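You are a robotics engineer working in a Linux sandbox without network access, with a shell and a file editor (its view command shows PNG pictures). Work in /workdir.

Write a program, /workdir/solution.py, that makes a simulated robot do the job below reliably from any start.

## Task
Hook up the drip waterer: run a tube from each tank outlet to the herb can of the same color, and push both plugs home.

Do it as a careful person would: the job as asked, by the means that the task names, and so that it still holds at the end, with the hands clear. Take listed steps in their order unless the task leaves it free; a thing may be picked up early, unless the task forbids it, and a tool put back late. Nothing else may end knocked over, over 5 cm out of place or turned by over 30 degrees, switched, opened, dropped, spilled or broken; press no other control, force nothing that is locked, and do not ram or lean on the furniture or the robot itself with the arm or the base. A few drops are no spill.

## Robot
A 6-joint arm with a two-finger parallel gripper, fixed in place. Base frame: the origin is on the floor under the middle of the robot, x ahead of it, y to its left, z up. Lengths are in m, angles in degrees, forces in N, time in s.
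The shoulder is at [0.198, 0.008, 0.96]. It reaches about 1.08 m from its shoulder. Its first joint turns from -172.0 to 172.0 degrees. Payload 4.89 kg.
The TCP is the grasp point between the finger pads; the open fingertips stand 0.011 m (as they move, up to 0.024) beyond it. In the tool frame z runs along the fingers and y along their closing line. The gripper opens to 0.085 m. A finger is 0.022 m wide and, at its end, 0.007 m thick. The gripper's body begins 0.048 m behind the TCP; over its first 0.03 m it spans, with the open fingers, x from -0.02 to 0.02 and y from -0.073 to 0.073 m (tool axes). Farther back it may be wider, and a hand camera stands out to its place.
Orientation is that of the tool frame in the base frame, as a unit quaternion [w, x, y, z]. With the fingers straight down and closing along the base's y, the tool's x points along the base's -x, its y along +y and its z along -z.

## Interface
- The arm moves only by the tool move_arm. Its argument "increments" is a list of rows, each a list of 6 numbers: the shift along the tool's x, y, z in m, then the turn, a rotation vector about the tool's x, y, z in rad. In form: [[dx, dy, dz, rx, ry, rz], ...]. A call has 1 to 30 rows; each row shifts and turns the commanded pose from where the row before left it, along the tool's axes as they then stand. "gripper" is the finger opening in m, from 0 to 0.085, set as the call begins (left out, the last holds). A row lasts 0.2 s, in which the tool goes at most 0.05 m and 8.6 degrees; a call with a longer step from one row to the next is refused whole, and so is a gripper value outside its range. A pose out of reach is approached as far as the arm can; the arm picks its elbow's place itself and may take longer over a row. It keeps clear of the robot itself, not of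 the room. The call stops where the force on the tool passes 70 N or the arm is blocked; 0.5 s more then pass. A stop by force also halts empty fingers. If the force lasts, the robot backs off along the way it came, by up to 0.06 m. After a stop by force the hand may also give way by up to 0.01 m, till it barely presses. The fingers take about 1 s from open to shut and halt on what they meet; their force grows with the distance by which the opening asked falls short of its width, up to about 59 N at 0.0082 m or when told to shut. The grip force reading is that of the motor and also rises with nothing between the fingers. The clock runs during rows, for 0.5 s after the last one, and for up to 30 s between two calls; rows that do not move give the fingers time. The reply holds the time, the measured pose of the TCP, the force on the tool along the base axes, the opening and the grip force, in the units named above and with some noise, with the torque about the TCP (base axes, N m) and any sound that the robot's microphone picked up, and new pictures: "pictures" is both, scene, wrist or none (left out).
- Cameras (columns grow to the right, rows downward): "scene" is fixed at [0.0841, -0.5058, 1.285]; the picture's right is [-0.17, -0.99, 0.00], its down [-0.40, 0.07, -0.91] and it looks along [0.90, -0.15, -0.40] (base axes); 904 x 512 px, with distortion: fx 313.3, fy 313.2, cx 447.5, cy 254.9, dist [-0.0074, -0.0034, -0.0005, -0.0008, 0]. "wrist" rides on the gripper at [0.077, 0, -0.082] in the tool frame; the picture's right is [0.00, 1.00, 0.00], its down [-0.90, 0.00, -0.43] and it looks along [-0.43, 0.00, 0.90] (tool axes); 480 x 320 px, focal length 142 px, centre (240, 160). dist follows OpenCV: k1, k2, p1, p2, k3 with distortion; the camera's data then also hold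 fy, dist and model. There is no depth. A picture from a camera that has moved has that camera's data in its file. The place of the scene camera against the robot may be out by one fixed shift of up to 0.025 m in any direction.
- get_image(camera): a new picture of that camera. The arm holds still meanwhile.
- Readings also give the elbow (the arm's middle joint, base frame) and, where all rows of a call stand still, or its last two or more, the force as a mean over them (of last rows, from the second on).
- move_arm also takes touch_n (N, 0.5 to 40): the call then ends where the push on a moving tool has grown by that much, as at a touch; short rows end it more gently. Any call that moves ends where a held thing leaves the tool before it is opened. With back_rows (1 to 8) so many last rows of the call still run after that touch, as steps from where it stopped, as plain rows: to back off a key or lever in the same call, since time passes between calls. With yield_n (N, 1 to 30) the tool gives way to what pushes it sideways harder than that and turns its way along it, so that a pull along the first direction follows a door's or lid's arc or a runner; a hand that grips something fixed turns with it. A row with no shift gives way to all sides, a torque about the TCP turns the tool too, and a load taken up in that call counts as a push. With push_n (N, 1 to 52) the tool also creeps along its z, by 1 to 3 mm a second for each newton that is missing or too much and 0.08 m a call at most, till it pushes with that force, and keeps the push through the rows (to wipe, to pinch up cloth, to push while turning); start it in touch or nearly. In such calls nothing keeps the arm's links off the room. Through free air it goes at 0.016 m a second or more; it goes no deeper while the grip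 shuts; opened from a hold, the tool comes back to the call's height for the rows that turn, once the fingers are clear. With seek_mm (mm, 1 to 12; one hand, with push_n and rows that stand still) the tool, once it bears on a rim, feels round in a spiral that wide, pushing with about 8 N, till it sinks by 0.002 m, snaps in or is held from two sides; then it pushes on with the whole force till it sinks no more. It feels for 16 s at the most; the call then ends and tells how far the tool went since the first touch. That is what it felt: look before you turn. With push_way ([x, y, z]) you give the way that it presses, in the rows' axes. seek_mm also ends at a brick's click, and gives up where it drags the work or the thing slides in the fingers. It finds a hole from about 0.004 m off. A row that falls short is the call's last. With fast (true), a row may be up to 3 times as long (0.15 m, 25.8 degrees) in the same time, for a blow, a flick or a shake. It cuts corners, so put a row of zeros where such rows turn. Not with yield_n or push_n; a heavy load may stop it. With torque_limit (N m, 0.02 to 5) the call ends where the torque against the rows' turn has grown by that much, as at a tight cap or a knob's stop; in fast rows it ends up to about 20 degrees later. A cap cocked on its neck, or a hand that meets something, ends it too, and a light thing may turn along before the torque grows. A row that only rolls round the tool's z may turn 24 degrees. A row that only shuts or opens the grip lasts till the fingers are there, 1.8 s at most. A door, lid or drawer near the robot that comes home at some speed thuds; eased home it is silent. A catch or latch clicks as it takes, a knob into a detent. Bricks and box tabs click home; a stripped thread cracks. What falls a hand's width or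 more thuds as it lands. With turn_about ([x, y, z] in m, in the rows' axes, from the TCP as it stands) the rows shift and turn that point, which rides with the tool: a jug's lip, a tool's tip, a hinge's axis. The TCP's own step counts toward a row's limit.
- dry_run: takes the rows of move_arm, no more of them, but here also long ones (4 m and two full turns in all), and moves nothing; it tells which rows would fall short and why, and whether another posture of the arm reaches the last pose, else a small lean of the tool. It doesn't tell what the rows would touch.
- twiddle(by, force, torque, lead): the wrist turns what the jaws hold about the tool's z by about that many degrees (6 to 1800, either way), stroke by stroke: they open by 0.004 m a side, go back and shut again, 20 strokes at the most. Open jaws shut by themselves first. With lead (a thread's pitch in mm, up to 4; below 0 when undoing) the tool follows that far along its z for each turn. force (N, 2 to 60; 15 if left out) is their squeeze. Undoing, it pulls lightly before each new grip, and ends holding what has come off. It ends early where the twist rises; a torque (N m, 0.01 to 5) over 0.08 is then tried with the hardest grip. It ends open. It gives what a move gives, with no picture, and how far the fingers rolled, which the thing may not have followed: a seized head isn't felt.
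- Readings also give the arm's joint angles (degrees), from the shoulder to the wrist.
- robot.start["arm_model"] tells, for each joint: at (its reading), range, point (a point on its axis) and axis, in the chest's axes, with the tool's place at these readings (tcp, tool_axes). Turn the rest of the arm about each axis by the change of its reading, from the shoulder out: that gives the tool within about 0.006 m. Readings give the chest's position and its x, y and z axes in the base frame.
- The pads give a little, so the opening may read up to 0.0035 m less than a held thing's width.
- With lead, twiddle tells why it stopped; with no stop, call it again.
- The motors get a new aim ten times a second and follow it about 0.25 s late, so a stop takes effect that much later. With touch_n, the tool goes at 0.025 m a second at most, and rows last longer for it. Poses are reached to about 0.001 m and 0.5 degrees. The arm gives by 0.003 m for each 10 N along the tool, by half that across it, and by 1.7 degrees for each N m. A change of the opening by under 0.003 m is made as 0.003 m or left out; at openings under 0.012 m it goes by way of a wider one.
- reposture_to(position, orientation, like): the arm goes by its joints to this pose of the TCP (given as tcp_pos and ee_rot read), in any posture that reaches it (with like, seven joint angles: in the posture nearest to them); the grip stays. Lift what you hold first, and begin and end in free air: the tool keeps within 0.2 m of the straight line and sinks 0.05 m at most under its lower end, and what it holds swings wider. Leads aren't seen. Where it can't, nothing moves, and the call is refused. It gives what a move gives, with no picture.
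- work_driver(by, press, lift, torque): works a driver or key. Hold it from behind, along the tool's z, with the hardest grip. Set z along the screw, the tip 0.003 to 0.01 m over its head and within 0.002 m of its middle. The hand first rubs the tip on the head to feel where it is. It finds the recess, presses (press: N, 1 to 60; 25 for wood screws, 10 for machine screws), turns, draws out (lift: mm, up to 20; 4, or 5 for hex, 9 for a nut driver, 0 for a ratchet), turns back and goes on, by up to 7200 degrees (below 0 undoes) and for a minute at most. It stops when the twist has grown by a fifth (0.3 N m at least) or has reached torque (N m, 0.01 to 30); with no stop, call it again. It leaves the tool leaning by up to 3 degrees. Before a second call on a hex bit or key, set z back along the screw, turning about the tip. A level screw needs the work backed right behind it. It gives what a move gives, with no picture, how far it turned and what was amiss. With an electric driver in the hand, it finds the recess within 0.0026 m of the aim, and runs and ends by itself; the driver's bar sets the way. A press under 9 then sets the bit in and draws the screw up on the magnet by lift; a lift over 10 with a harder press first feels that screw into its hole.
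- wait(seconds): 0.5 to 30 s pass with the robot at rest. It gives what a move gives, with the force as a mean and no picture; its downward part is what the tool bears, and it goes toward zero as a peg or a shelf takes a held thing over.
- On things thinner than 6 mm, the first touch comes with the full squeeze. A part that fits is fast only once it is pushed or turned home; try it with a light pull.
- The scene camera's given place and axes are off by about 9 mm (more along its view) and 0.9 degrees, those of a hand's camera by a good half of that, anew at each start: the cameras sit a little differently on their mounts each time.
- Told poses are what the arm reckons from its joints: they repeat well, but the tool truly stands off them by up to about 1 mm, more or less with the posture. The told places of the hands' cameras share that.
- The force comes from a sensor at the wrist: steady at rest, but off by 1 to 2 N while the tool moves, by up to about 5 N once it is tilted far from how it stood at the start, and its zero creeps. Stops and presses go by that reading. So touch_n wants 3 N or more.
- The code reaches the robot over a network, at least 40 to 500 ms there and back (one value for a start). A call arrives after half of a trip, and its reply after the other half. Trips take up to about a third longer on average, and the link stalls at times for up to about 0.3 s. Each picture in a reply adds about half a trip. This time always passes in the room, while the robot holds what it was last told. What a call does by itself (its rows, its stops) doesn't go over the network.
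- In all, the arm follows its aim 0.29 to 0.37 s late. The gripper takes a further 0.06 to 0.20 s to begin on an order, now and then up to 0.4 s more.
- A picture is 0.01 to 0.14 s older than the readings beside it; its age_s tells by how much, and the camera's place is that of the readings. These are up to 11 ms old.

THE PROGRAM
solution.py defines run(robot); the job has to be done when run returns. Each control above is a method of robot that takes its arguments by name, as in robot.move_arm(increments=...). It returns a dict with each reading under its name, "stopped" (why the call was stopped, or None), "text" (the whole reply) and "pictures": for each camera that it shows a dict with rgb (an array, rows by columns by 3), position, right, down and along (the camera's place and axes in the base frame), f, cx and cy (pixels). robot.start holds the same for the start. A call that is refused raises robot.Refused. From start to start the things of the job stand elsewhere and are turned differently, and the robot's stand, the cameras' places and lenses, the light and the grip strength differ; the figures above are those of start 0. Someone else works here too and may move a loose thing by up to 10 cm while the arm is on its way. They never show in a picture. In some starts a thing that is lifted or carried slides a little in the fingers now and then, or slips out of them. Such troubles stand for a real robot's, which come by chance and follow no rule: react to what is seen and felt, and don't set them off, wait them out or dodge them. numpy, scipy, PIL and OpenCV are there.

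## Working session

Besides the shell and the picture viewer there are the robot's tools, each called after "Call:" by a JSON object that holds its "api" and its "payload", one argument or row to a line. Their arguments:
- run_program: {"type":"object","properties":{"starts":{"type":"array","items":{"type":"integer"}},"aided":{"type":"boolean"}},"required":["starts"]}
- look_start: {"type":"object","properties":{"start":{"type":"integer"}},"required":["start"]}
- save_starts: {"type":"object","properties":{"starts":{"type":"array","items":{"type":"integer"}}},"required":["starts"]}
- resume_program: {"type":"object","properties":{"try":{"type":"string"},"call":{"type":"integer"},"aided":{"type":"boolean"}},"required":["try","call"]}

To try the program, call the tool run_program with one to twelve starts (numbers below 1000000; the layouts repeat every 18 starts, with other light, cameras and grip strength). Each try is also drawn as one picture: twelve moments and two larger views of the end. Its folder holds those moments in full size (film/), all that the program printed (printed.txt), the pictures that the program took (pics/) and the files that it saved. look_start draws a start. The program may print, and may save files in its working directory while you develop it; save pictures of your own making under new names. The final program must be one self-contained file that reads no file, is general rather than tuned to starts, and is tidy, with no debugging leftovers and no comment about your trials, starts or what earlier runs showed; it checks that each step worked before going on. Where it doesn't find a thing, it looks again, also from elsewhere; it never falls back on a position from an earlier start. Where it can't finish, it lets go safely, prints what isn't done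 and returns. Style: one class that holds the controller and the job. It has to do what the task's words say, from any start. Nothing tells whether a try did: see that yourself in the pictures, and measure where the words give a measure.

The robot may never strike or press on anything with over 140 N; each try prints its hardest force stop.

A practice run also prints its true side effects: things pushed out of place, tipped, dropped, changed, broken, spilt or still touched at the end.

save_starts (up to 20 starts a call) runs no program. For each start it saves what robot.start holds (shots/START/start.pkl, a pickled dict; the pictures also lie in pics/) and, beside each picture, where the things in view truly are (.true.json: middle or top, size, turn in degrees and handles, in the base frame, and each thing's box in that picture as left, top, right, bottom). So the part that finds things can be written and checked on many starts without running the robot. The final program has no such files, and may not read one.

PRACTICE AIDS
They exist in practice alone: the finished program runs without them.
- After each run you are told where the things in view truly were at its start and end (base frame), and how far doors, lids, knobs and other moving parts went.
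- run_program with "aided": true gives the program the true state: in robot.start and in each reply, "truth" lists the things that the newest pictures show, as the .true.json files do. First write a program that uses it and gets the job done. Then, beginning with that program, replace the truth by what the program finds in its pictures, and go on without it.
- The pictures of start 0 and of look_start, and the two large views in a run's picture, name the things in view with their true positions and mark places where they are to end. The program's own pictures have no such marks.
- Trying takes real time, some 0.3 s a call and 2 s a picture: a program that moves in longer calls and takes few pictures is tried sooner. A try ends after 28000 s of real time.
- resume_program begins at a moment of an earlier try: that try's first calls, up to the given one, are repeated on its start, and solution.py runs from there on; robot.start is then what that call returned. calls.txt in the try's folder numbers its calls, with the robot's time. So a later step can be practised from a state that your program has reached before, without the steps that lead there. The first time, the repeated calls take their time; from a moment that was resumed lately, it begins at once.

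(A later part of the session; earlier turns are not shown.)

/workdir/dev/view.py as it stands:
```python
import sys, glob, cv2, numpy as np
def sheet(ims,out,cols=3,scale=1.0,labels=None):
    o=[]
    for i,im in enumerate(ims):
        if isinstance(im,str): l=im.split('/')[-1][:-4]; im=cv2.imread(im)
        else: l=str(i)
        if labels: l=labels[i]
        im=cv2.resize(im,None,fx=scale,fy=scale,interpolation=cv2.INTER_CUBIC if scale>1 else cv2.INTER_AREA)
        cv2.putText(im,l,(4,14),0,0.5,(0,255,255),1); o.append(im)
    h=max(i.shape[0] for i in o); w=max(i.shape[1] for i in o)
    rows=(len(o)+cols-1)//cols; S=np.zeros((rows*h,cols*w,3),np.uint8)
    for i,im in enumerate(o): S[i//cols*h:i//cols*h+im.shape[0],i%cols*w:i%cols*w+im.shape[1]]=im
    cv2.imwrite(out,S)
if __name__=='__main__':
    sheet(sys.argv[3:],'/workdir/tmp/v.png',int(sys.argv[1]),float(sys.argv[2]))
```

Call:
{"api": "run_program", "payload": {
  "starts": [0,1,2,4,5,7,8,12,14,15,16,17],
  "aided": true
}}

```text
start 0: the program ran to its end; ended at 749 s after 312 calls; force stops 0; side effects: none; picture: runs/011_start0/film.png
truly, at the start (base frame, m): drip tube middle [0.51, 0.044, 0.743]; tube plug middle [0.615, 0.024, 0.747], turned -111.0 degrees; tube plug middle [0.601, -0.014, 0.747], turned -111.0 degrees; drip tube middle [0.534, -0.17, 0.743]; tube plug middle [0.626, -0.115, 0.747], turned -70.0 degrees; tube plug middle [0.64, -0.153, 0.747], turned -70.0 degrees; drip tube middle [0.466, -0.236, 0.743]; tube plug middle [0.569, -0.206, 0.747], turned -84.0 degrees; tube plug middle [0.573, -0.246, 0.747], turned -84.0 degrees; drip tube middle [0.555, -0.298, 0.745]; tube plug middle [0.642, -0.234, 0.747], turned -62.0 degrees; tube plug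 middle [0.658, -0.27, 0.747], turned -64.0 degrees; drip tube middle [0.549, -0.368, 0.744]; tube plug middle [0.652, -0.375, 0.747], turned -107.0 degrees; tube plug middle [0.65, -0.414, 0.747], turned -105.0 degrees; drip tube middle [0.449, -0.514, 0.743]
truly, at the end (base frame, m): drip tube middle [0.654, -0.113, 0.838]; tube plug middle [0.77, -0.113, 0.898], turned -90.0 degrees; tube plug middle [0.67, -0.177, 0.774], turned -90.0 degrees; drip tube middle [0.653, -0.323, 0.837]; tube plug middle [0.77, -0.369, 0.898], turned -90.0 degrees; tube plug middle [0.667, -0.241, 0.773], turned -89.0 degrees; drip tube middle [0.651, -0.193, 0.836]; tube plug middle [0.67, -0.113, 0.774], turned -90.0 degrees; drip tube middle [0.661, -0.205, 0.82]; tube plug middle [0.77, -0.177, 0.898], turned -90.0 degrees; tube plug middle [0.67, -0.305, 0.774], turned -90.0 degrees; drip tube middle [0.651, -0.29, 0.761]; tube plug middle [0.637, -0.39, 0.751], turned 131.0 degrees; tube plug middle [0.603, -0.386, 0.748], turned 166.0 degrees; drip tube middle [0.652, -0.468, 0.831]; tube plug middle [0.67, -0.369, 0.774], turned -89.0 degrees
filled [0, 1, 2, 3, 4, 5, 7, 8, 9, 10, 11, 13]

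start 1: the program ran to its end; ended at 835 s after 389 calls; force stops 0; side effects: none; picture: runs/011_start1/film.png
truly, at the start (base frame, m): drip tube middle [0.377, -0.319, 0.744]; tube plug middle [0.435, -0.407, 0.748], turned -157.0 degrees; tube plug middle [0.407, -0.422, 0.747], turned -154.0 degrees; drip tube middle [0.442, -0.399, 0.743]; tube plug middle [0.521, -0.471, 0.747], turned -144.0 degrees; tube plug middle [0.49, -0.496, 0.747], turned -143.0 degrees; drip tube middle [0.227, -0.53, 0.743]; tube plug middle [0.333, -0.537, 0.747], turned -99.0 degrees; tube plug middle [0.326, -0.576, 0.747], turned -99.0 degrees; drip tube middle [0.147, -0.563, 0.746]; tube plug middle [0.253, -0.589, 0.747], turned 82.0 degrees; tube plug middle [0.237, -0.603, 0.749], turned 56.0 degrees; drip tube middle [0.109, -0.607, 0.743]; tube plug middle [0.211, -0.632, 0.747], turned -119.0 degrees; tube plug middle [0.191, -0.685, 0.747], turned -124.0 degrees; drip tube middle [0.046, -0.586, 0.744]
truly, at the end (base frame, m): drip tube middle [0.287, -0.594, 0.802]; tube plug middle [0.297, -0.499, 0.751], turned -55.0 degrees; tube plug middle [0.372, -0.543, 0.751], turned -72.0 degrees; drip tube middle [0.276, -0.65, 0.84]; tube plug middle [0.339, -0.609, 0.774], turned -135.0 degrees; tube plug middle [0.319, -0.769, 0.898], turned -135.0 degrees; drip tube middle [0.357, -0.575, 0.822]; tube plug middle [0.455, -0.634, 0.898], turned -135.0 degrees; tube plug middle [0.294, -0.654, 0.774], turned -135.0 degrees; drip tube middle [0.135, -0.478, 0.744]; tube plug middle [0.231, -0.516, 0.747], turned 76.0 degrees; tube plug middle [0.221, -0.534, 0.75], turned 49.0 degrees; drip tube middle [0.166, -0.76, 0.835]; tube plug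 middle [0.248, -0.699, 0.774], turned -135.0 degrees; tube plug middle [0.229, -0.86, 0.898], turned -135.0 degrees; drip tube middle [0.174, -0.722, 0.84]
filled [2, 3, 4, 5, 6, 8, 10, 11, 12, 13]

start 2: the program ran to its end; ended at 1266 s after 598 calls; force stops 0; side effects: none; picture: runs/011_start2/film.png
truly, at the start (base frame, m): drip tube middle [0.735, -0.123, 0.742]; tube plug middle [0.787, -0.217, 0.747], turned -162.0 degrees; tube plug middle [0.749, -0.229, 0.747], turned -162.0 degrees; drip tube middle [0.55, -0.234, 0.743]; tube plug middle [0.655, -0.254, 0.747], turned -111.0 degrees; tube plug middle [0.641, -0.291, 0.747], turned -111.0 degrees; drip tube middle [0.356, -0.27, 0.743]; tube plug middle [0.447, -0.326, 0.748], turned -132.0 degrees; tube plug middle [0.421, -0.356, 0.747], turned -132.0 degrees; drip tube middle [0.455, -0.324, 0.743]; tube plug middle [0.52, -0.41, 0.747], turned -153.0 degrees; tube plug middle [0.484, -0.428, 0.747], turned -153.0 degrees; drip tube middle [0.321, -0.401, 0.743]; tube plug middle [0.411, -0.46, 0.747], turned -134.0 degrees; tube plug middle [0.383, -0.488, 0.747], turned -134.0 degrees; drip tube middle [0.272, -0.501, 0.743]
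truly, at the end (base frame, m): drip tube middle [0.473, -0.434, 0.842]; tube plug middle [0.531, -0.558, 0.898], turned -135.0 degrees; tube plug middle [0.551, -0.397, 0.774], turned -134.0 degrees; drip tube middle [0.558, -0.384, 0.832]; tube plug middle [0.506, -0.442, 0.774], turned -136.0 degrees; tube plug middle [0.667, -0.422, 0.898], turned -134.0 degrees; drip tube middle [0.554, -0.288, 0.759]; tube plug middle [0.457, -0.214, 0.748], turned -118.0 degrees; tube plug middle [0.456, -0.351, 0.749], turned -80.0 degrees; drip tube middle [0.395, -0.539, 0.833]; tube plug middle [0.441, -0.648, 0.898], turned -135.0 degrees; tube plug middle [0.46, -0.487, 0.774], turned -135.0 degrees; drip tube middle [0.598, -0.212, 0.764]; tube plug middle [0.698, -0.14, 0.75], turned -58.0 degrees; tube plug middle [0.596, -0.351, 0.774], turned -135.0 degrees; drip tube middle [0.46, -0.464, 0.84]
call last):
  File "solution.py", line 966, in run
    job.work()
    ~~~~~~~~^^
  File "solution.py", line 916, in work
    self.finish_tube(half_done[0])
    ~~~~~~~~~~~~~~~~^^^^^^^^^^^^^^
  File "solution.py", line 901, in finish_tube
    raise RuntimeError("no partner")
RuntimeError: no partner

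start 4: the program ran to its end; ended at 634 s after 247 calls; force stops 0; side effects: none; picture: runs/011_start4/film.png
truly, at the start (base frame, m): drip tube middle [0.673, 0.21, 0.743]; tube plug middle [0.779, 0.196, 0.747], turned -108.0 degrees; tube plug middle [0.767, 0.158, 0.747], turned -108.0 degrees; drip tube middle [0.586, -0.007, 0.743]; tube plug middle [0.676, 0.051, 0.747], turned -68.0 degrees; tube plug middle [0.691, 0.014, 0.747], turned -68.0 degrees; drip tube middle [0.55, -0.111, 0.743]; tube plug middle [0.634, -0.044, 0.747], turned -63.0 degrees; tube plug middle [0.653, -0.08, 0.747], turned -63.0 degrees; drip tube middle [0.532, -0.196, 0.744]; tube plug middle [0.619, -0.134, 0.747], turned -64.0 degrees; tube plug middle [0.63, -0.157, 0.748], turned -58.0 degrees; drip tube middle [0.567, -0.221, 0.744]; tube plug middle [0.674, -0.218, 0.747], turned -99.0 degrees; tube plug middle [0.669, -0.254, 0.747], turned -98.0 degrees; drip tube middle [0.564, -0.349, 0.745]
truly, at the end (base frame, m): drip tube middle [0.684, 0.032, 0.839]; tube plug middle [0.82, 0.037, 0.898], turned -90.0 degrees; tube plug middle [0.72, -0.027, 0.774], turned -90.0 degrees; drip tube middle [0.705, -0.176, 0.835]; tube plug middle [0.82, -0.219, 0.898], turned -90.0 degrees; tube plug middle [0.72, -0.091, 0.774], turned -89.0 degrees; drip tube middle [0.713, -0.054, 0.822]; tube plug middle [0.82, -0.027, 0.898], turned -90.0 degrees; tube plug middle [0.72, -0.155, 0.774], turned -91.0 degrees; drip tube middle [0.532, -0.196, 0.744]; tube plug middle [0.619, -0.134, 0.748], turned -64.0 degrees; tube plug middle [0.63, -0.156, 0.748], turned -58.0 degrees; drip tube middle [0.567, -0.221, 0.744]; tube plug middle [0.674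, -0.218, 0.748], turned -99.0 degrees; tube plug middle [0.669, -0.254, 0.748], turned -98.0 degrees; drip tube middle [0.706, -0.278, 0.85]
call last):
  File "solution.py", line 966, in run
    job.work()
    ~~~~~~~~^^
  File "solution.py", line 916, in work
    self.finish_tube(half_done[0])
    ~~~~~~~~~~~~~~~~^^^^^^^^^^^^^^
  File "solution.py", line 901, in finish_tube
    raise RuntimeError("no partner")
RuntimeError: no partner

start 5: the program ran to its end; ended at 602 s after 260 calls; force stops 0; side effects: none; picture: runs/011_start5/film.png
truly, at the start (base frame, m): drip tube middle [0.434, -0.285, 0.743]; tube plug middle [0.484, -0.38, 0.747], turned -163.0 degrees; tube plug middle [0.446, -0.392, 0.747], turned -163.0 degrees; drip tube middle [0.325, -0.366, 0.743]; tube plug middle [0.411, -0.43, 0.747], turned -137.0 degrees; tube plug middle [0.381, -0.458, 0.747], turned -137.0 degrees; drip tube middle [0.27, -0.397, 0.743]; tube plug middle [0.345, -0.482, 0.747], turned -149.0 degrees; tube plug middle [0.282, -0.504, 0.747], turned -159.0 degrees; drip tube middle [0.239, -0.505, 0.743]; tube plug middle [0.323, -0.571, 0.747], turned -138.0 degrees; tube plug middle [0.293, -0.599, 0.747], turned -140.0 degrees; drip tube middle [0.121, -0.53, 0.743]; tube plug middle [0.209, -0.591, 0.747], turned -136.0 degrees; tube plug middle [0.18, -0.619, 0.747], turned -136.0 degrees; drip tube middle [0.126, -0.633, 0.743]
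truly, at the end (base frame, m): drip tube middle [0.453, -0.468, 0.837]; tube plug middle [0.535, -0.553, 0.898], turned -135.0 degrees; tube plug middle [0.42, -0.528, 0.774], turned -135.0 degrees; drip tube middle [0.297, -0.611, 0.842]; tube plug middle [0.354, -0.735, 0.898], turned -135.0 degrees; tube plug middle [0.374, -0.573, 0.774], turned -135.0 degrees; drip tube middle [0.392, -0.538, 0.831]; tube plug middle [0.49, -0.599, 0.898], turned -135.0 degrees; tube plug middle [0.329, -0.619, 0.774], turned -135.0 degrees; drip tube middle [0.221, -0.715, 0.834]; tube plug middle [0.264, -0.825, 0.898], turned -135.0 degrees; tube plug middle [0.284, -0.664, 0.774], turned -135.0 degrees; drip tube middle [0.378, -0.523, 0.83]; tube plug middle [0.465, -0.483, 0.774], turned -135.0 degrees; tube plug middle [0.445, -0.644, 0.898], turned -135.0 degrees; drip tube middle [0.283, -0.64, 0.839]
filled [0, 1, 2, 3, 4, 5, 6, 7, 8, 9, 10, 11, 12, 13]

start 7: the program ran to its end; ended at 1655 s after 734 calls; force stops 0; side effects: none; picture: runs/011_start7/film.png
truly, at the start (base frame, m): drip tube middle [0.528, -0.038, 0.743]; tube plug middle [0.627, -0.079, 0.747], turned -124.0 degrees; tube plug middle [0.605, -0.113, 0.747], turned -124.0 degrees; drip tube middle [0.539, -0.203, 0.743]; tube plug middle [0.643, -0.175, 0.747], turned -85.0 degrees; tube plug middle [0.646, -0.215, 0.747], turned -85.0 degrees; drip tube middle [0.484, -0.294, 0.743]; tube plug middle [0.573, -0.234, 0.747], turned -67.0 degrees; tube plug middle [0.589, -0.271, 0.747], turned -67.0 degrees; drip tube middle [0.474, -0.38, 0.744]; tube plug middle [0.568, -0.333, 0.747], turned -74.0 degrees; tube plug middle [0.58, -0.362, 0.748], turned -71.0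 degrees; drip tube middle [0.519, -0.415, 0.744]; tube plug middle [0.628, -0.435, 0.747], turned -108.0 degrees; tube plug middle [0.605, -0.474, 0.747], turned -111.0 degrees; drip tube middle [0.542, -0.56, 0.743]
truly, at the end (base frame, m): drip tube middle [0.528, -0.038, 0.743]; tube plug middle [0.627, -0.079, 0.747], turned -124.0 degrees; tube plug middle [0.605, -0.113, 0.747], turned -124.0 degrees; drip tube middle [0.655, -0.375, 0.834]; tube plug middle [0.67, -0.291, 0.774], turned -89.0 degrees; drip tube middle [0.654, -0.26, 0.831]; tube plug middle [0.77, -0.227, 0.898], turned -90.0 degrees; tube plug middle [0.67, -0.355, 0.774], turned -90.0 degrees; drip tube middle [0.608, -0.434, 0.757]; tube plug middle [0.525, -0.364, 0.748], turned 40.0 degrees; tube plug middle [0.571, -0.334, 0.75], turned 43.0 degrees; drip tube middle [0.547, -0.427, 0.754]; tube plug middle [0.67, -0.419, 0.774], turned -90.0 degrees; tube plug middle [0.6, -0.512, 0.751], turned -108.0 degrees; drip tube middle [0.512, -0.548, 0.746]; tube plug middle [0.613, -0.57, 0.748], turned 84.0 degrees
filled [2, 3, 4, 8, 11]

start 8: the program ran to its end; ended at 758 s after 280 calls; force stops 0; side effects: none; picture: runs/011_start8/film.png
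truly, at the start (base frame, m): drip tube middle [0.611, 0.136, 0.743]; tube plug middle [0.718, 0.121, 0.747], turned -109.0 degrees; tube plug middle [0.705, 0.083, 0.747], turned -109.0 degrees; drip tube middle [0.528, 0.048, 0.743]; tube plug middle [0.635, 0.046, 0.747], turned -101.0 degrees; tube plug middle [0.628, 0.007, 0.747], turned -101.0 degrees; drip tube middle [0.53, -0.095, 0.743]; tube plug middle [0.628, -0.052, 0.747], turned -77.0 degrees; tube plug middle [0.638, -0.091, 0.747], turned -77.0 degrees; drip tube middle [0.592, -0.175, 0.743]; tube plug middle [0.694, -0.14, 0.747], turned -82.0 degrees; tube plug middle [0.699, -0.18, 0.747], turned -82.0 degrees; drip tube middle [0.567, -0.239, 0.743]; tube plug middle [0.674, -0.237, 0.747], turned -100.0 degrees; tube plug middle [0.667, -0.277, 0.747], turned -100.0 degrees; drip tube middle [0.666, -0.408, 0.743]
truly, at the end (base frame, m): drip tube middle [0.693, -0.046, 0.84]; tube plug middle [0.82, -0.091, 0.898], turned -90.0 degrees; tube plug middle [0.72, 0.037, 0.774], turned -90.0 degrees; drip tube middle [0.701, 0.034, 0.841]; tube plug middle [0.82, 0.037, 0.898], turned -90.0 degrees; tube plug middle [0.72, -0.027, 0.774], turned -90.0 degrees; drip tube middle [0.7, -0.294, 0.843]; tube plug middle [0.72, -0.347, 0.774], turned -90.0 degrees; tube plug middle [0.82, -0.283, 0.898], turned -90.0 degrees; drip tube middle [0.724, -0.195, 0.816]; tube plug middle [0.72, -0.091, 0.774], turned -89.0 degrees; tube plug middle [0.82, -0.219, 0.898], turned -90.0 degrees; drip tube middle [0.691, -0.075, 0.843]; tube plug middle [0.72, -0.155, 0.774], turned -91.0 degrees; tube plug middle [0.82, -0.027, 0.898], turned -90.0 degrees; drip tube middle [0.718, -0.193, 0.827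]
filled [0, 1, 2, 3, 4, 5, 6, 7, 8, 9, 10, 11, 12, 13]

start 12: the program ran to its end; ended at 405 s after 169 calls; force stops 0; side effects: none; picture: runs/011_start12/film.png
truly, at the start (base frame, m): drip tube middle [0.284, 0.442, 0.744]; tube plug middle [0.37, 0.511, 0.747], turned -61.0 degrees; tube plug middle [0.393, 0.451, 0.748], turned -75.0 degrees; drip tube middle [0.381, 0.458, 0.743]; tube plug middle [0.452, 0.534, 0.747], turned -58.0 degrees; tube plug middle [0.486, 0.499, 0.747], turned -59.0 degrees; drip tube middle [0.484, 0.353, 0.746]; tube plug middle [0.526, 0.451, 0.747], turned 160.0 degrees; tube plug middle [0.545, 0.433, 0.749], turned 135.0 degrees; drip tube middle [0.51, 0.353, 0.749]; tube plug middle [0.595, 0.406, 0.748], turned 131.0 degrees; tube plug middle [0.614, 0.375, 0.747], turned 95.0 degrees; drip tube middle [0.61, 0.187, 0.743]; tube plug middle [0.657, 0.282, 0.747], turned -37.0 degrees; tube plug middle [0.689, 0.261, 0.747], turned -38.0 degrees; drip tube middle [0.594, 0.122, 0.745]
truly, at the end (base frame, m): drip tube middle [0.648, 0.338, 0.817]; tube plug middle [0.501, 0.39, 0.752], turned 104.0 degrees; tube plug middle [0.77, 0.39, 0.898], turned -45.0 degrees; drip tube middle [0.49, 0.357, 0.752]; tube plug middle [0.441, 0.481, 0.748], turned 8.0 degrees; tube plug middle [0.609, 0.409, 0.774], turned -45.0 degrees; drip tube middle [0.489, 0.348, 0.745]; tube plug middle [0.53, 0.443, 0.748], turned 165.0 degrees; tube plug middle [0.548, 0.433, 0.75], turned 138.0 degrees; drip tube middle [0.512, 0.348, 0.75]; tube plug middle [0.596, 0.405, 0.749], turned 132.0 degrees; tube plug middle [0.614, 0.375, 0.748], turned 97.0 degrees; drip tube middle [0.589, 0.414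, 0.836]; tube plug middle [0.654, 0.364, 0.774], turned -46.0 degrees; tube plug middle [0.634, 0.525, 0.898], turned -45.0 degrees; drip tube middle [0.593, 0.127, 0.743]
call last):
  File "solution.py", line 966, in run
    job.work()
    ~~~~~~~~^^
  File "solution.py", line 916, in work
    self.finish_tube(half_done[0])
    ~~~~~~~~~~~~~~~~^^^^^^^^^^^^^^
  File "solution.py", line 901, in finish_tube
    raise RuntimeError("no partner")
RuntimeError: no partner

start 14: the program ran to its end; ended at 256 s after 118 calls; force stops 0; side effects: none; picture: runs/011_start14/film.png
truly, at the start (base frame, m): drip tube middle [0.732, -0.471, 0.743]; tube plug middle [0.787, -0.56, 0.747], turned -162.0 degrees; tube plug middle [0.751, -0.579, 0.747], turned -161.0 degrees; drip tube middle [0.667, -0.44, 0.744]; tube plug middle [0.682, -0.543, 0.747], turned 179.0 degrees; tube plug middle [0.661, -0.547, 0.747], turned -175.0 degrees; drip tube middle [0.531, -0.37, 0.745]; tube plug middle [0.577, -0.467, 0.747], turned -170.0 degrees; tube plug middle [0.526, -0.48, 0.747], turned -170.0 degrees; drip tube middle [0.5, -0.363, 0.745]; tube plug middle [0.464, -0.464, 0.748], turned 148.0 degrees; tube plug middle [0.431, -0.444, 0.747], turned 150.0 degrees; drip tube middle [0.351, -0.357, 0.743]; tube plug middle [0.386, -0.459, 0.747], turned -172.0 degrees; tube plug middle [0.346, -0.465, 0.747], turned -172.0 degrees; drip tube middle [0.154, -0.516, 0.743]
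truly, at the end (base frame, m): drip tube middle [0.732, -0.471, 0.743]; tube plug middle [0.787, -0.56, 0.747], turned -162.0 degrees; tube plug middle [0.751, -0.579, 0.747], turned -161.0 degrees; drip tube middle [0.667, -0.44, 0.744]; tube plug middle [0.682, -0.543, 0.747], turned 179.0 degrees; tube plug middle [0.661, -0.547, 0.747], turned -175.0 degrees; drip tube middle [0.498, -0.507, 0.756]; tube plug middle [0.406, -0.527, 0.751], turned 79.0 degrees; tube plug middle [0.445, -0.569, 0.774], turned 179.0 degrees; drip tube middle [0.511, -0.478, 0.748]; tube plug middle [0.409, -0.437, 0.75], turned 65.0 degrees; tube plug middle [0.429, -0.463, 0.748], turned 112.0 degrees; drip tube middle [0.349, -0.358, 0.743]; tube plug middle [0.365, -0.46, 0.747], turned 175.0 degrees; tube plug middle [0.346, -0.465, 0.748], turned -172.0 degrees; drip tube middle [0.154, -0.516, 0.743]
call last):
  File "solution.py", line 966, in run
    job.work()
    ~~~~~~~~^^
  File "solution.py", line 916, in work
    self.finish_tube(half_done[0])
    ~~~~~~~~~~~~~~~~^^^^^^^^^^^^^^
  File "solution.py", line 901, in finish_tube
    raise RuntimeError("no partner")
RuntimeError: no partner

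start 15: the program ran to its end; ended at 1029 s after 412 calls; force stops 0; side effects: none; picture: runs/011_start15/film.png
truly, at the start (base frame, m): drip tube middle [0.48, 0.03, 0.743]; tube plug middle [0.585, 0.053, 0.747], turned -88.0 degrees; tube plug middle [0.586, 0.013, 0.747], turned -88.0 degrees; drip tube middle [0.599, -0.026, 0.743]; tube plug middle [0.695, 0.022, 0.747], turned -74.0 degrees; tube plug middle [0.706, -0.017, 0.747], turned -74.0 degrees; drip tube middle [0.542, -0.116, 0.743]; tube plug middle [0.641, -0.074, 0.747], turned -78.0 degrees; tube plug middle [0.649, -0.113, 0.747], turned -78.0 degrees; drip tube middle [0.597, -0.187, 0.743]; tube plug middle [0.701, -0.162, 0.747], turned -88.0 degrees; tube plug middle [0.703, -0.202, 0.747], turned -88.0 degrees; drip tube middle [0.573, -0.29, 0.743]; tube plug middle [0.678, -0.267, 0.747], turned -88.0 degrees; tube plug middle [0.679, -0.306, 0.747], turned -88.0 degrees; drip tube middle [0.567, -0.384, 0.743]
truly, at the end (base frame, m): drip tube middle [0.692, -0.095, 0.841]; tube plug middle [0.72, -0.013, 0.774], turned -90.0 degrees; drip tube middle [0.702, -0.012, 0.839]; tube plug middle [0.719, -0.077, 0.774], turned -91.0 degrees; drip tube middle [0.705, -0.223, 0.837]; tube plug middle [0.72, -0.141, 0.774], turned -89.0 degrees; drip tube middle [0.709, -0.104, 0.829]; tube plug middle [0.82, -0.077, 0.898], turned -90.0 degrees; tube plug middle [0.72, -0.205, 0.774], turned -90.0 degrees; drip tube middle [0.719, -0.361, 0.826]; tube plug middle [0.72, -0.269, 0.774], turned -90.0 degrees; drip tube middle [0.692, -0.252, 0.842]; drip tube middle [0.685, -0.353, 0.853]; tube plug middle [0.72, -0.397, 0.774], turned -90.0 degrees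; seed cup middle [0.545, -0.685, 0.763], turned -90.0 degrees; seed cup middle [0.545, -0.77, 0.763], turned -90.0 degrees
filled [0, 1, 2, 3, 4, 5, 6, 7, 8, 9, 10, 11, 12, 13]

start 16: the program ran to its end; ended at 912 s after 357 calls; force stops 0; side effects: none; picture: runs/011_start16/film.png
truly, at the start (base frame, m): drip tube middle [0.284, 0.628, 0.743]; tube plug middle [0.385, 0.663, 0.747], turned -82.0 degrees; tube plug middle [0.391, 0.623, 0.747], turned -82.0 degrees; drip tube middle [0.295, 0.43, 0.743]; tube plug middle [0.37, 0.507, 0.747], turned -55.0 degrees; tube plug middle [0.393, 0.474, 0.747], turned -55.0 degrees; drip tube middle [0.383, 0.433, 0.744]; tube plug middle [0.47, 0.499, 0.747], turned -68.0 degrees; tube plug middle [0.485, 0.462, 0.747], turned -68.0 degrees; drip tube middle [0.439, 0.331, 0.744]; tube plug middle [0.517, 0.4, 0.747], turned -58.0 degrees; tube plug middle [0.529, 0.388, 0.748], turned -51.0 degrees; drip tube middle [0.511, 0.339, 0.743]; tube plug middle [0.613, 0.385, 0.747], turned -75.0 degrees; tube plug middle [0.615, 0.336, 0.747], turned -76.0 degrees; drip tube middle [0.59, 0.2, 0.743]
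truly, at the end (base frame, m): drip tube middle [0.433, 0.556, 0.839]; tube plug middle [0.518, 0.641, 0.898], turned -45.0 degrees; tube plug middle [0.492, 0.524, 0.774], turned -45.0 degrees; drip tube middle [0.583, 0.41, 0.839]; tube plug middle [0.699, 0.46, 0.898], turned -45.0 degrees; tube plug middle [0.538, 0.48, 0.774], turned -44.0 degrees; drip tube middle [0.513, 0.486, 0.834]; tube plug middle [0.564, 0.596, 0.898], turned -45.0 degrees; tube plug middle [0.583, 0.435, 0.774], turned -45.0 degrees; drip tube middle [0.484, 0.492, 0.842]; tube plug middle [0.609, 0.55, 0.898], turned -44.0 degrees; tube plug middle [0.447, 0.57, 0.774], turned -45.0 degrees; drip tube middle [0.652, 0.315, 0.839]; tube plug middle [0.745, 0.415, 0.898], turned -45.0 degrees; tube plug middle [0.719, 0.299, 0.774], turned -45.0 degrees; drip tube middle [0.694, 0.307, 0.823]
filled [0, 1, 2, 3, 4, 5, 6, 7, 8, 9, 10, 11, 12, 13]

start 17: the program ran to its end; ended at 117 s after 47 calls; force stops 0; side effects: none; picture: runs/011_start17/film.png
truly, at the start (base frame, m): drip tube middle [0.561, -0.236, 0.743]; tube plug middle [0.667, -0.251, 0.747], turned -109.0 degrees; tube plug middle [0.654, -0.289, 0.747], turned -109.0 degrees; drip tube middle [0.472, -0.281, 0.743]; tube plug middle [0.548, -0.357, 0.747], turned -146.0 degrees; tube plug middle [0.515, -0.38, 0.747], turned -146.0 degrees; drip tube middle [0.358, -0.31, 0.744]; tube plug middle [0.436, -0.381, 0.747], turned -142.0 degrees; tube plug middle [0.414, -0.401, 0.747], turned -140.0 degrees; drip tube middle [0.382, -0.377, 0.744]; tube plug middle [0.471, -0.438, 0.747], turned -134.0 degrees; tube plug middle [0.456, -0.448, 0.747], turned -123.0 degrees; drip tube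 middle [0.342, -0.426, 0.745]; tube plug middle [0.395, -0.521, 0.747], turned -159.0 degrees; tube plug middle [0.36, -0.528, 0.747], turned -158.0 degrees; drip tube middle [0.167, -0.714, 0.743]
truly, at the end (base frame, m): drip tube middle [0.561, -0.236, 0.743]; tube plug middle [0.667, -0.251, 0.747], turned -109.0 degrees; tube plug middle [0.654, -0.289, 0.747], turned -109.0 degrees; drip tube middle [0.472, -0.281, 0.743]; tube plug middle [0.548, -0.357, 0.747], turned -146.0 degrees; tube plug middle [0.515, -0.38, 0.747], turned -146.0 degrees; drip tube middle [0.344, -0.232, 0.742]; tube plug middle [0.415, -0.314, 0.747], turned -146.0 degrees; tube plug middle [0.399, -0.318, 0.747], turned -137.0 degrees; drip tube middle [0.388, -0.382, 0.744]; tube plug middle [0.472, -0.438, 0.748], turned -137.0 degrees; tube plug middle [0.468, -0.457, 0.748], turned -125.0 degrees; drip tube middle [0.352, -0.433, 0.751]; tube plug middle [0.435, -0.512, 0.774], turned -135.0 degrees; tube plug middle [0.356, -0.538, 0.748], turned -161.0 degrees; drip tube middle [0.167, -0.714, 0.743]
call last):
  File "solution.py", line 966, in run
    job.work()
    ~~~~~~~~^^
  File "solution.py", line 916, in work
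    self.finish_tube(half_done[0])
    ~~~~~~~~~~~~~~~~^^^^^^^^^^^^^^
  File "solution.py", line 901, in finish_tube
    raise RuntimeError("no partner")
RuntimeError: no partner
```

```bash
cd /workdir
cat > dev/ev.sh <<'E'
#!/bin/bash
# short event list of a run dir
grep -E "START|FINISH|drag|FAILED|STOPPED|again \[\]|risk|Error|part|unplug|slid|lost" $1/out.txt | sed -E 's/[()]//g; s/([0-9]\.[0-9]{3})[0-9]+/\1/g; s/ +/ /g' | cut -c1-${2:-90}
E
chmod +x dev/ev.sh; for s in 0 1; do echo == $s; dev/ev.sh runs/011_start$s 70 | head -26 | paste -sd'|' ; done; python3 dev/view.py 4 0.75 $(ls runs/011_start0/map_*.png | head -12) $(ls runs/011_start1/map_*.png | head -12)
```

```text
== 0
[17] START 3 2.129|[34] FINISH 3 [-0.03 -0.074] 0.124|[51] START 2 1.363|[69] FINISH 2 [-0.107 -0.183] 0.564|[86] START 1 1.654|[103] FINISH 1 [-0.136 -0.281] 0.002|[120] START 4 3.142|[137] FINISH 4 [-0.118 0.188] 0.304|[154] START 5 2.348|[171] FINISH 5 [-0.121 0.274] 0.004|[188] START 0 7.194|[205] FINISH 0 [-0.119 -0.105] 0.008|[222] drag [-0.076 0.079] 1 None|[227] drag [-0.076 0.078] 1 None|[232] drag [-0.076 0.079] 1 None|[237] drag [-0.076 0.078] 1 None|[242] drag [-0.076 0.078] 1 None|[247] drag [-0.076 0.078] 1 None|[252] drag [-0.076 0.079] 1 None|[257] drag [-0.076 0.079] 1 None|[262] drag [-0.076 0.079] 1 None|[267] drag [-0.076 0.079] 1 None|[272] drag [-0.075 0.078] 1 None|[277] drag [-0.076 0.079] 1 None|[282] drag [-0.076 0.079] 1 None|[287] drag [-0.076 0.078] 1 None
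== 1
[17] START 3 1.313|[34] FINISH 3 [-0.068 -0.108] 0.01|[50] START 4 2.713|[67] FINISH 4 [-0.02 0.117] 0.012|[86] START 5 1.664|[103] FINISH 5 [-0.136 0.281] 0.023|[119] START 2 3.735|[136] FINISH 2 [-0.166 -0.216] 0.028|[153] START 6 5.512|[170] FINISH 6 [-0.068 0.098] 0.001|[173] STOPPED [-0.068 0.098 0.011 -0.635 0.314 0. ] [-1. 1.6 1.3] stop|[180] FINISH 6 [-0.074 0.092] 0.001|[197] drag [-0.085 0.006] -1 1.563, 16, [-0.167, 0.017, 0.007, -0.159,|[209] drag [-0.155 -0.029] -1 3.736, 5, [-0.197, -0.032, 0.007, 0.07 ,|[212] STOPPED [-0.196 -0.031 0.011 0.07 0.07 0. ] [-0.5 0.2 3.1] stopp|[219] drag [-0.154 -0.029] -1 4.785, 9, [-0.212, -0.032, 0.007, 0.052,|[222] STOPPED [-0.212 -0.032 0.01 0.052 0.07 0. ] [-0.2 0.1 2.8] stopp|[229] drag [-0.153 -0.029] -1 6.279, 5, [-0.195, -0.031, 0.007, 0.039,|[232] STOPPED [-0.195 -0.03 0.011 0.039 0.07 0. ] [-1.2 -0.5 3.4] stop|[239] drag [-0.153 -0.029] -1 6.540, 9, [-0.211, -0.031, 0.007, 0.02 ,|[242] STOPPED [-0.21 -0.03 0.011 0.02 0.07 0. ] [-0.7 -1.4 3. ] stoppe|[249] drag [-0.153 -0.029] -1 8.089, 5, [-0.195, -0.03 , 0.007, 0.01 ,|[252] STOPPED [-0.195 -0.029 0.012 0.01 0.07 0. ] [-0.5 0. 2.5] stoppe|[259] drag [-0.152 -0.03 ] -1 9.605, 9, [-0.21 , -0.031, 0.007, 0.031,|[262] STOPPED [-0.209 -0.031 0.01 0.031 0.07 0. ] [ 0. -0.1 3. ] stopp|[269] drag [-0.152 -0.03 ] -1 10.965, 5, [-0.194, -0.031, 0.007, 0.021
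```

View /workdir/tmp/v.png

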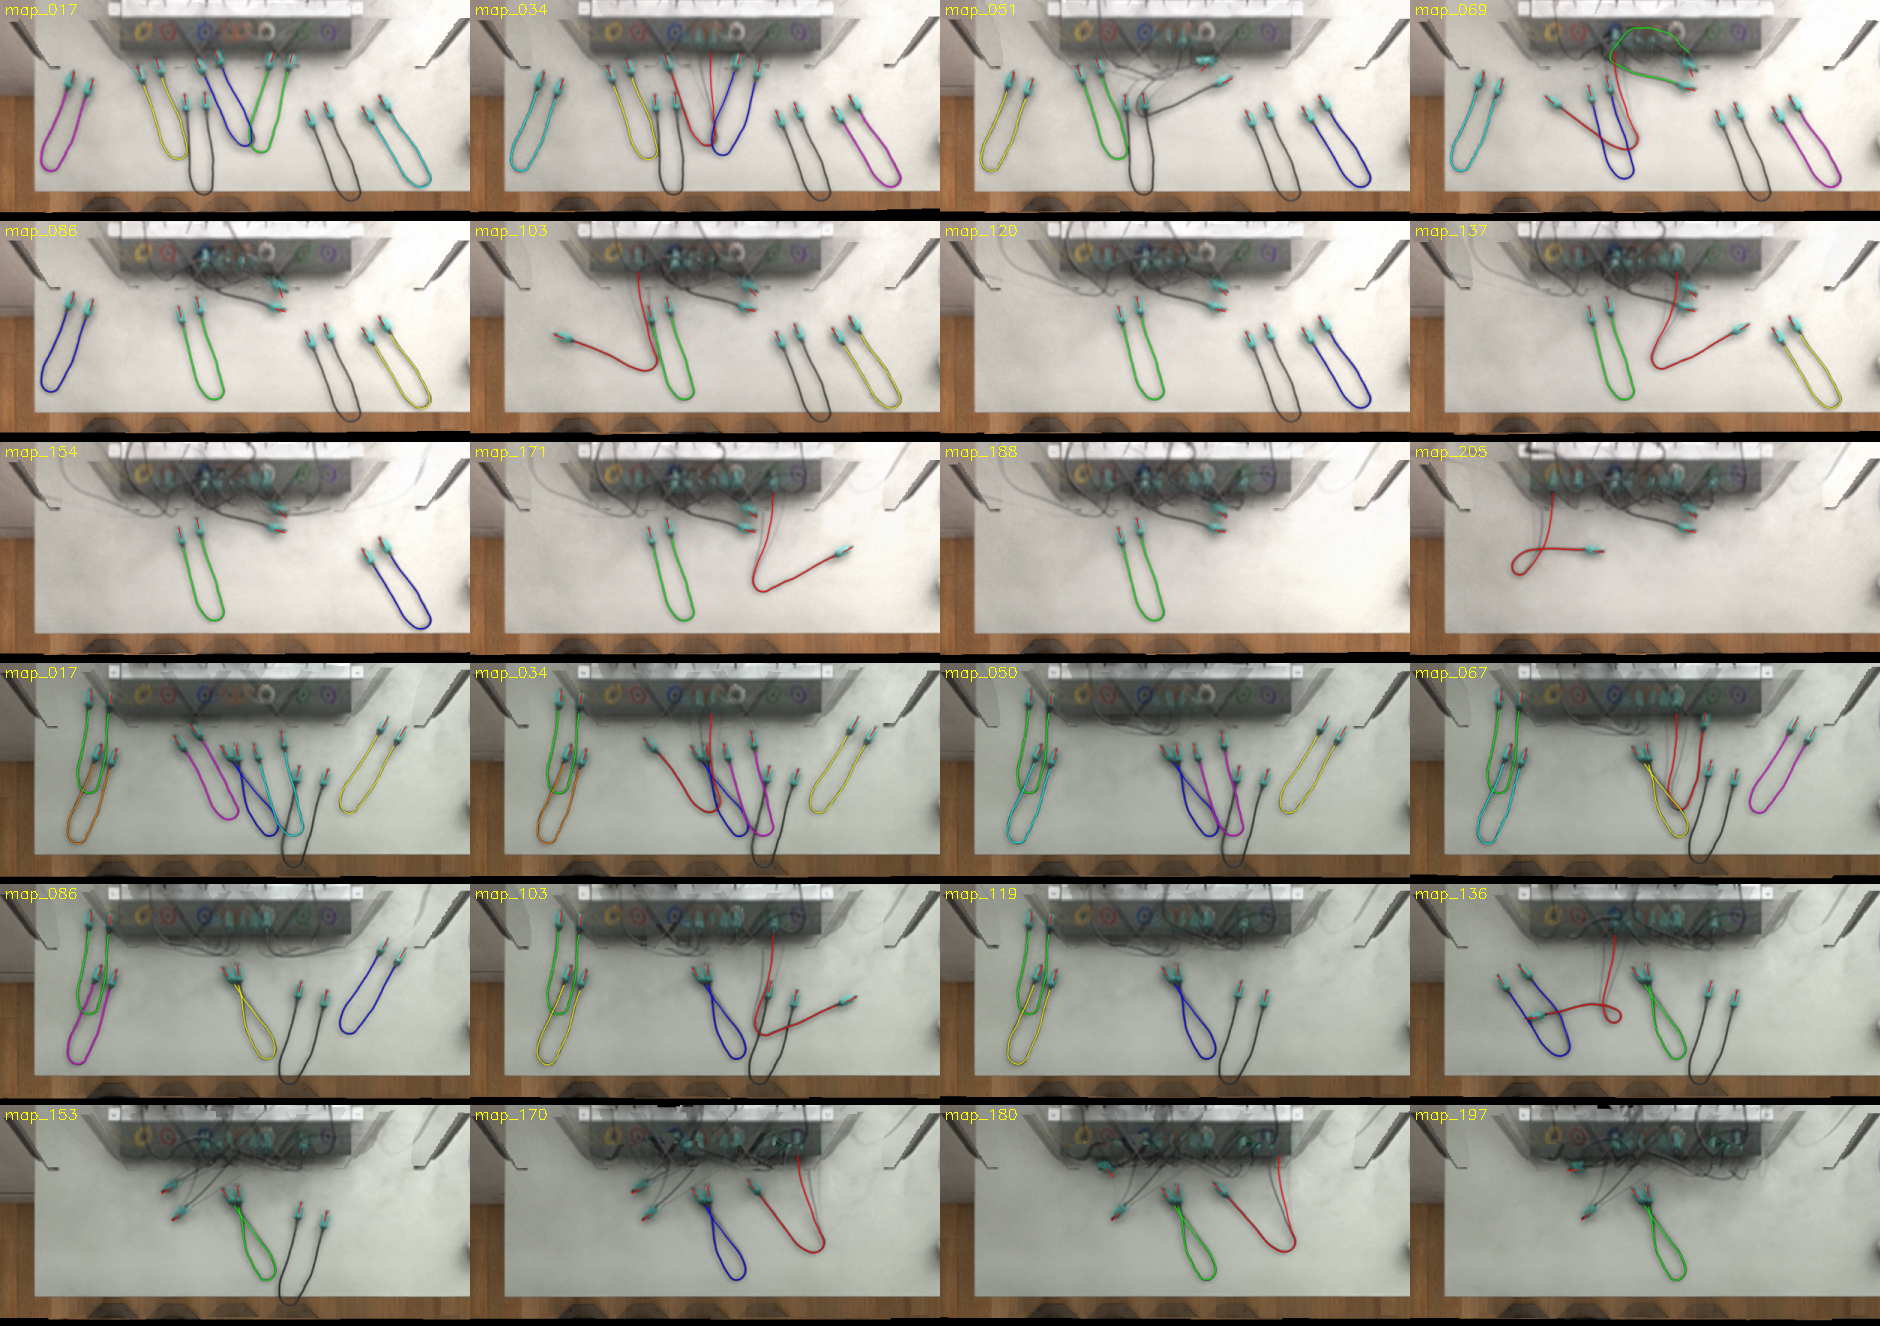

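```bash
cd /workdir && for s in 4 12 14 17; do echo == $s; dev/ev.sh runs/011_start$s 60 | head -20 | paste -sd'|' ; done; python3 dev/view.py 4 0.75 $(ls runs/011_start4/map_*.png | tail -4) $(ls runs/011_start12/map_*.png | head -10) $(ls runs/011_start14/map_*.png | head -7) $(ls runs/011_start17/map_*.png | head -3)
```

```text
== 4
[17] START 3 1.300|[34] FINISH 3 [-0.091 -0.116] 0.014|[51] START 2 1.419|[69] FINISH 2 [-0.121 -0.186] 0.008|[79] FAILED to plug in 11|[91] FINISH 2 [-0.122 -0.188] 0.005|[108] START 1 2.140|[125] FINISH 1 [-0.148 -0.282] 0.006|[141] START 4 2.206|[158] FINISH 4 [-0.14 0.16] 0.271|[161] STOPPED [-0.14 0.16 0.011 0. 0.314 0. ] [-0.2 0.4 2.1]|[168] FINISH 4 [-0.139 0.157] 0.164|[178] FAILED to plug in 13|[183] STOPPED [-0.119 0.143 0.011 0. 0.314 0. ] [ 0.1 -0.4 0|[190] FINISH 4 [-0.122 0.144] 0.650|[202] FAILED to plug in 13|[214] FINISH 4 [-0.198 0.174] 0.008|[230] START 5 1.675|[247] FINISH 5 None None|[247] Traceback most recent call last: | File "solution.py",
== 12
[17] START 3 2.140|[34] FINISH 3 [-0.047 0.1 ] 0.001|[51] START 2 3.198|[68] FINISH 2 [-0.104 -0.196] 0.770|[85] START 4 3.270|[103] FINISH 4 [-0.164 0.234] 0.144|[115] FAILED to plug in 13|[127] FINISH 4 [-0.14 0.195] 0.855|[127] risk 7.286|[127] drag [-0.14 0.195] 1 1.883, 5, [-0.173, 0.176, 0.007, |[130] STOPPED [-0.172 0.176 0.011 0.541 0.07 0. ] [-0.7 0.5 |[137] FINISH 4 [-0.14 0.195] 0.834|[137] risk 6.888|[137] drag [-0.14 0.195] 1 2.821, 8, [-0.183, 0.17 , 0.007, |[140] STOPPED [-0.183 0.171 0.011 0.63 0.07 0. ] [-0.2 1.1 1|[147] FINISH 4 [-0.14 0.195] 0.847|[147] risk 6.845|[147] drag [-0.14 0.195] 1 3.211, 15, [-0.194, 0.146, 0.007,|[150] STOPPED [-0.194 0.146 0.011 1.521 0.07 0. ] [-0.7 0.9 |[157] FINISH 4 [-0.14 0.195] 0.847
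== 14
[17] START 3 2.114|[33] FINISH 3 [-0.083 -0.135] 0.327|[47] FAILED to plug in 8|[59] FINISH 3 [-0.088 -0.14 ] 0.161|[70] FAILED to plug in 8|[82] FINISH 3 [-0.078 -0.145] 0.449|[94] FAILED to plug in 8|[106] FINISH 3 [-0.069 0.069] 0.613|[106] risk 9.705|[106] drag [-0.069 0.069] -1 0.756, 5, [-0.099, 0.043, 0.007|[118] FINISH 3 None None|[118] Traceback most recent call last: | File "solution.py",
== 17
[17] START 3 2.304|[35] FINISH 3 [-0.103 -0.063] 0.155|[35] risk 9.860|[35] drag [-0.103 -0.063] -1 1.908, 5, [-0.142, -0.064, 0.00|[47] FINISH 3 None None|[47] Traceback most recent call last: | File "solution.py", 
```

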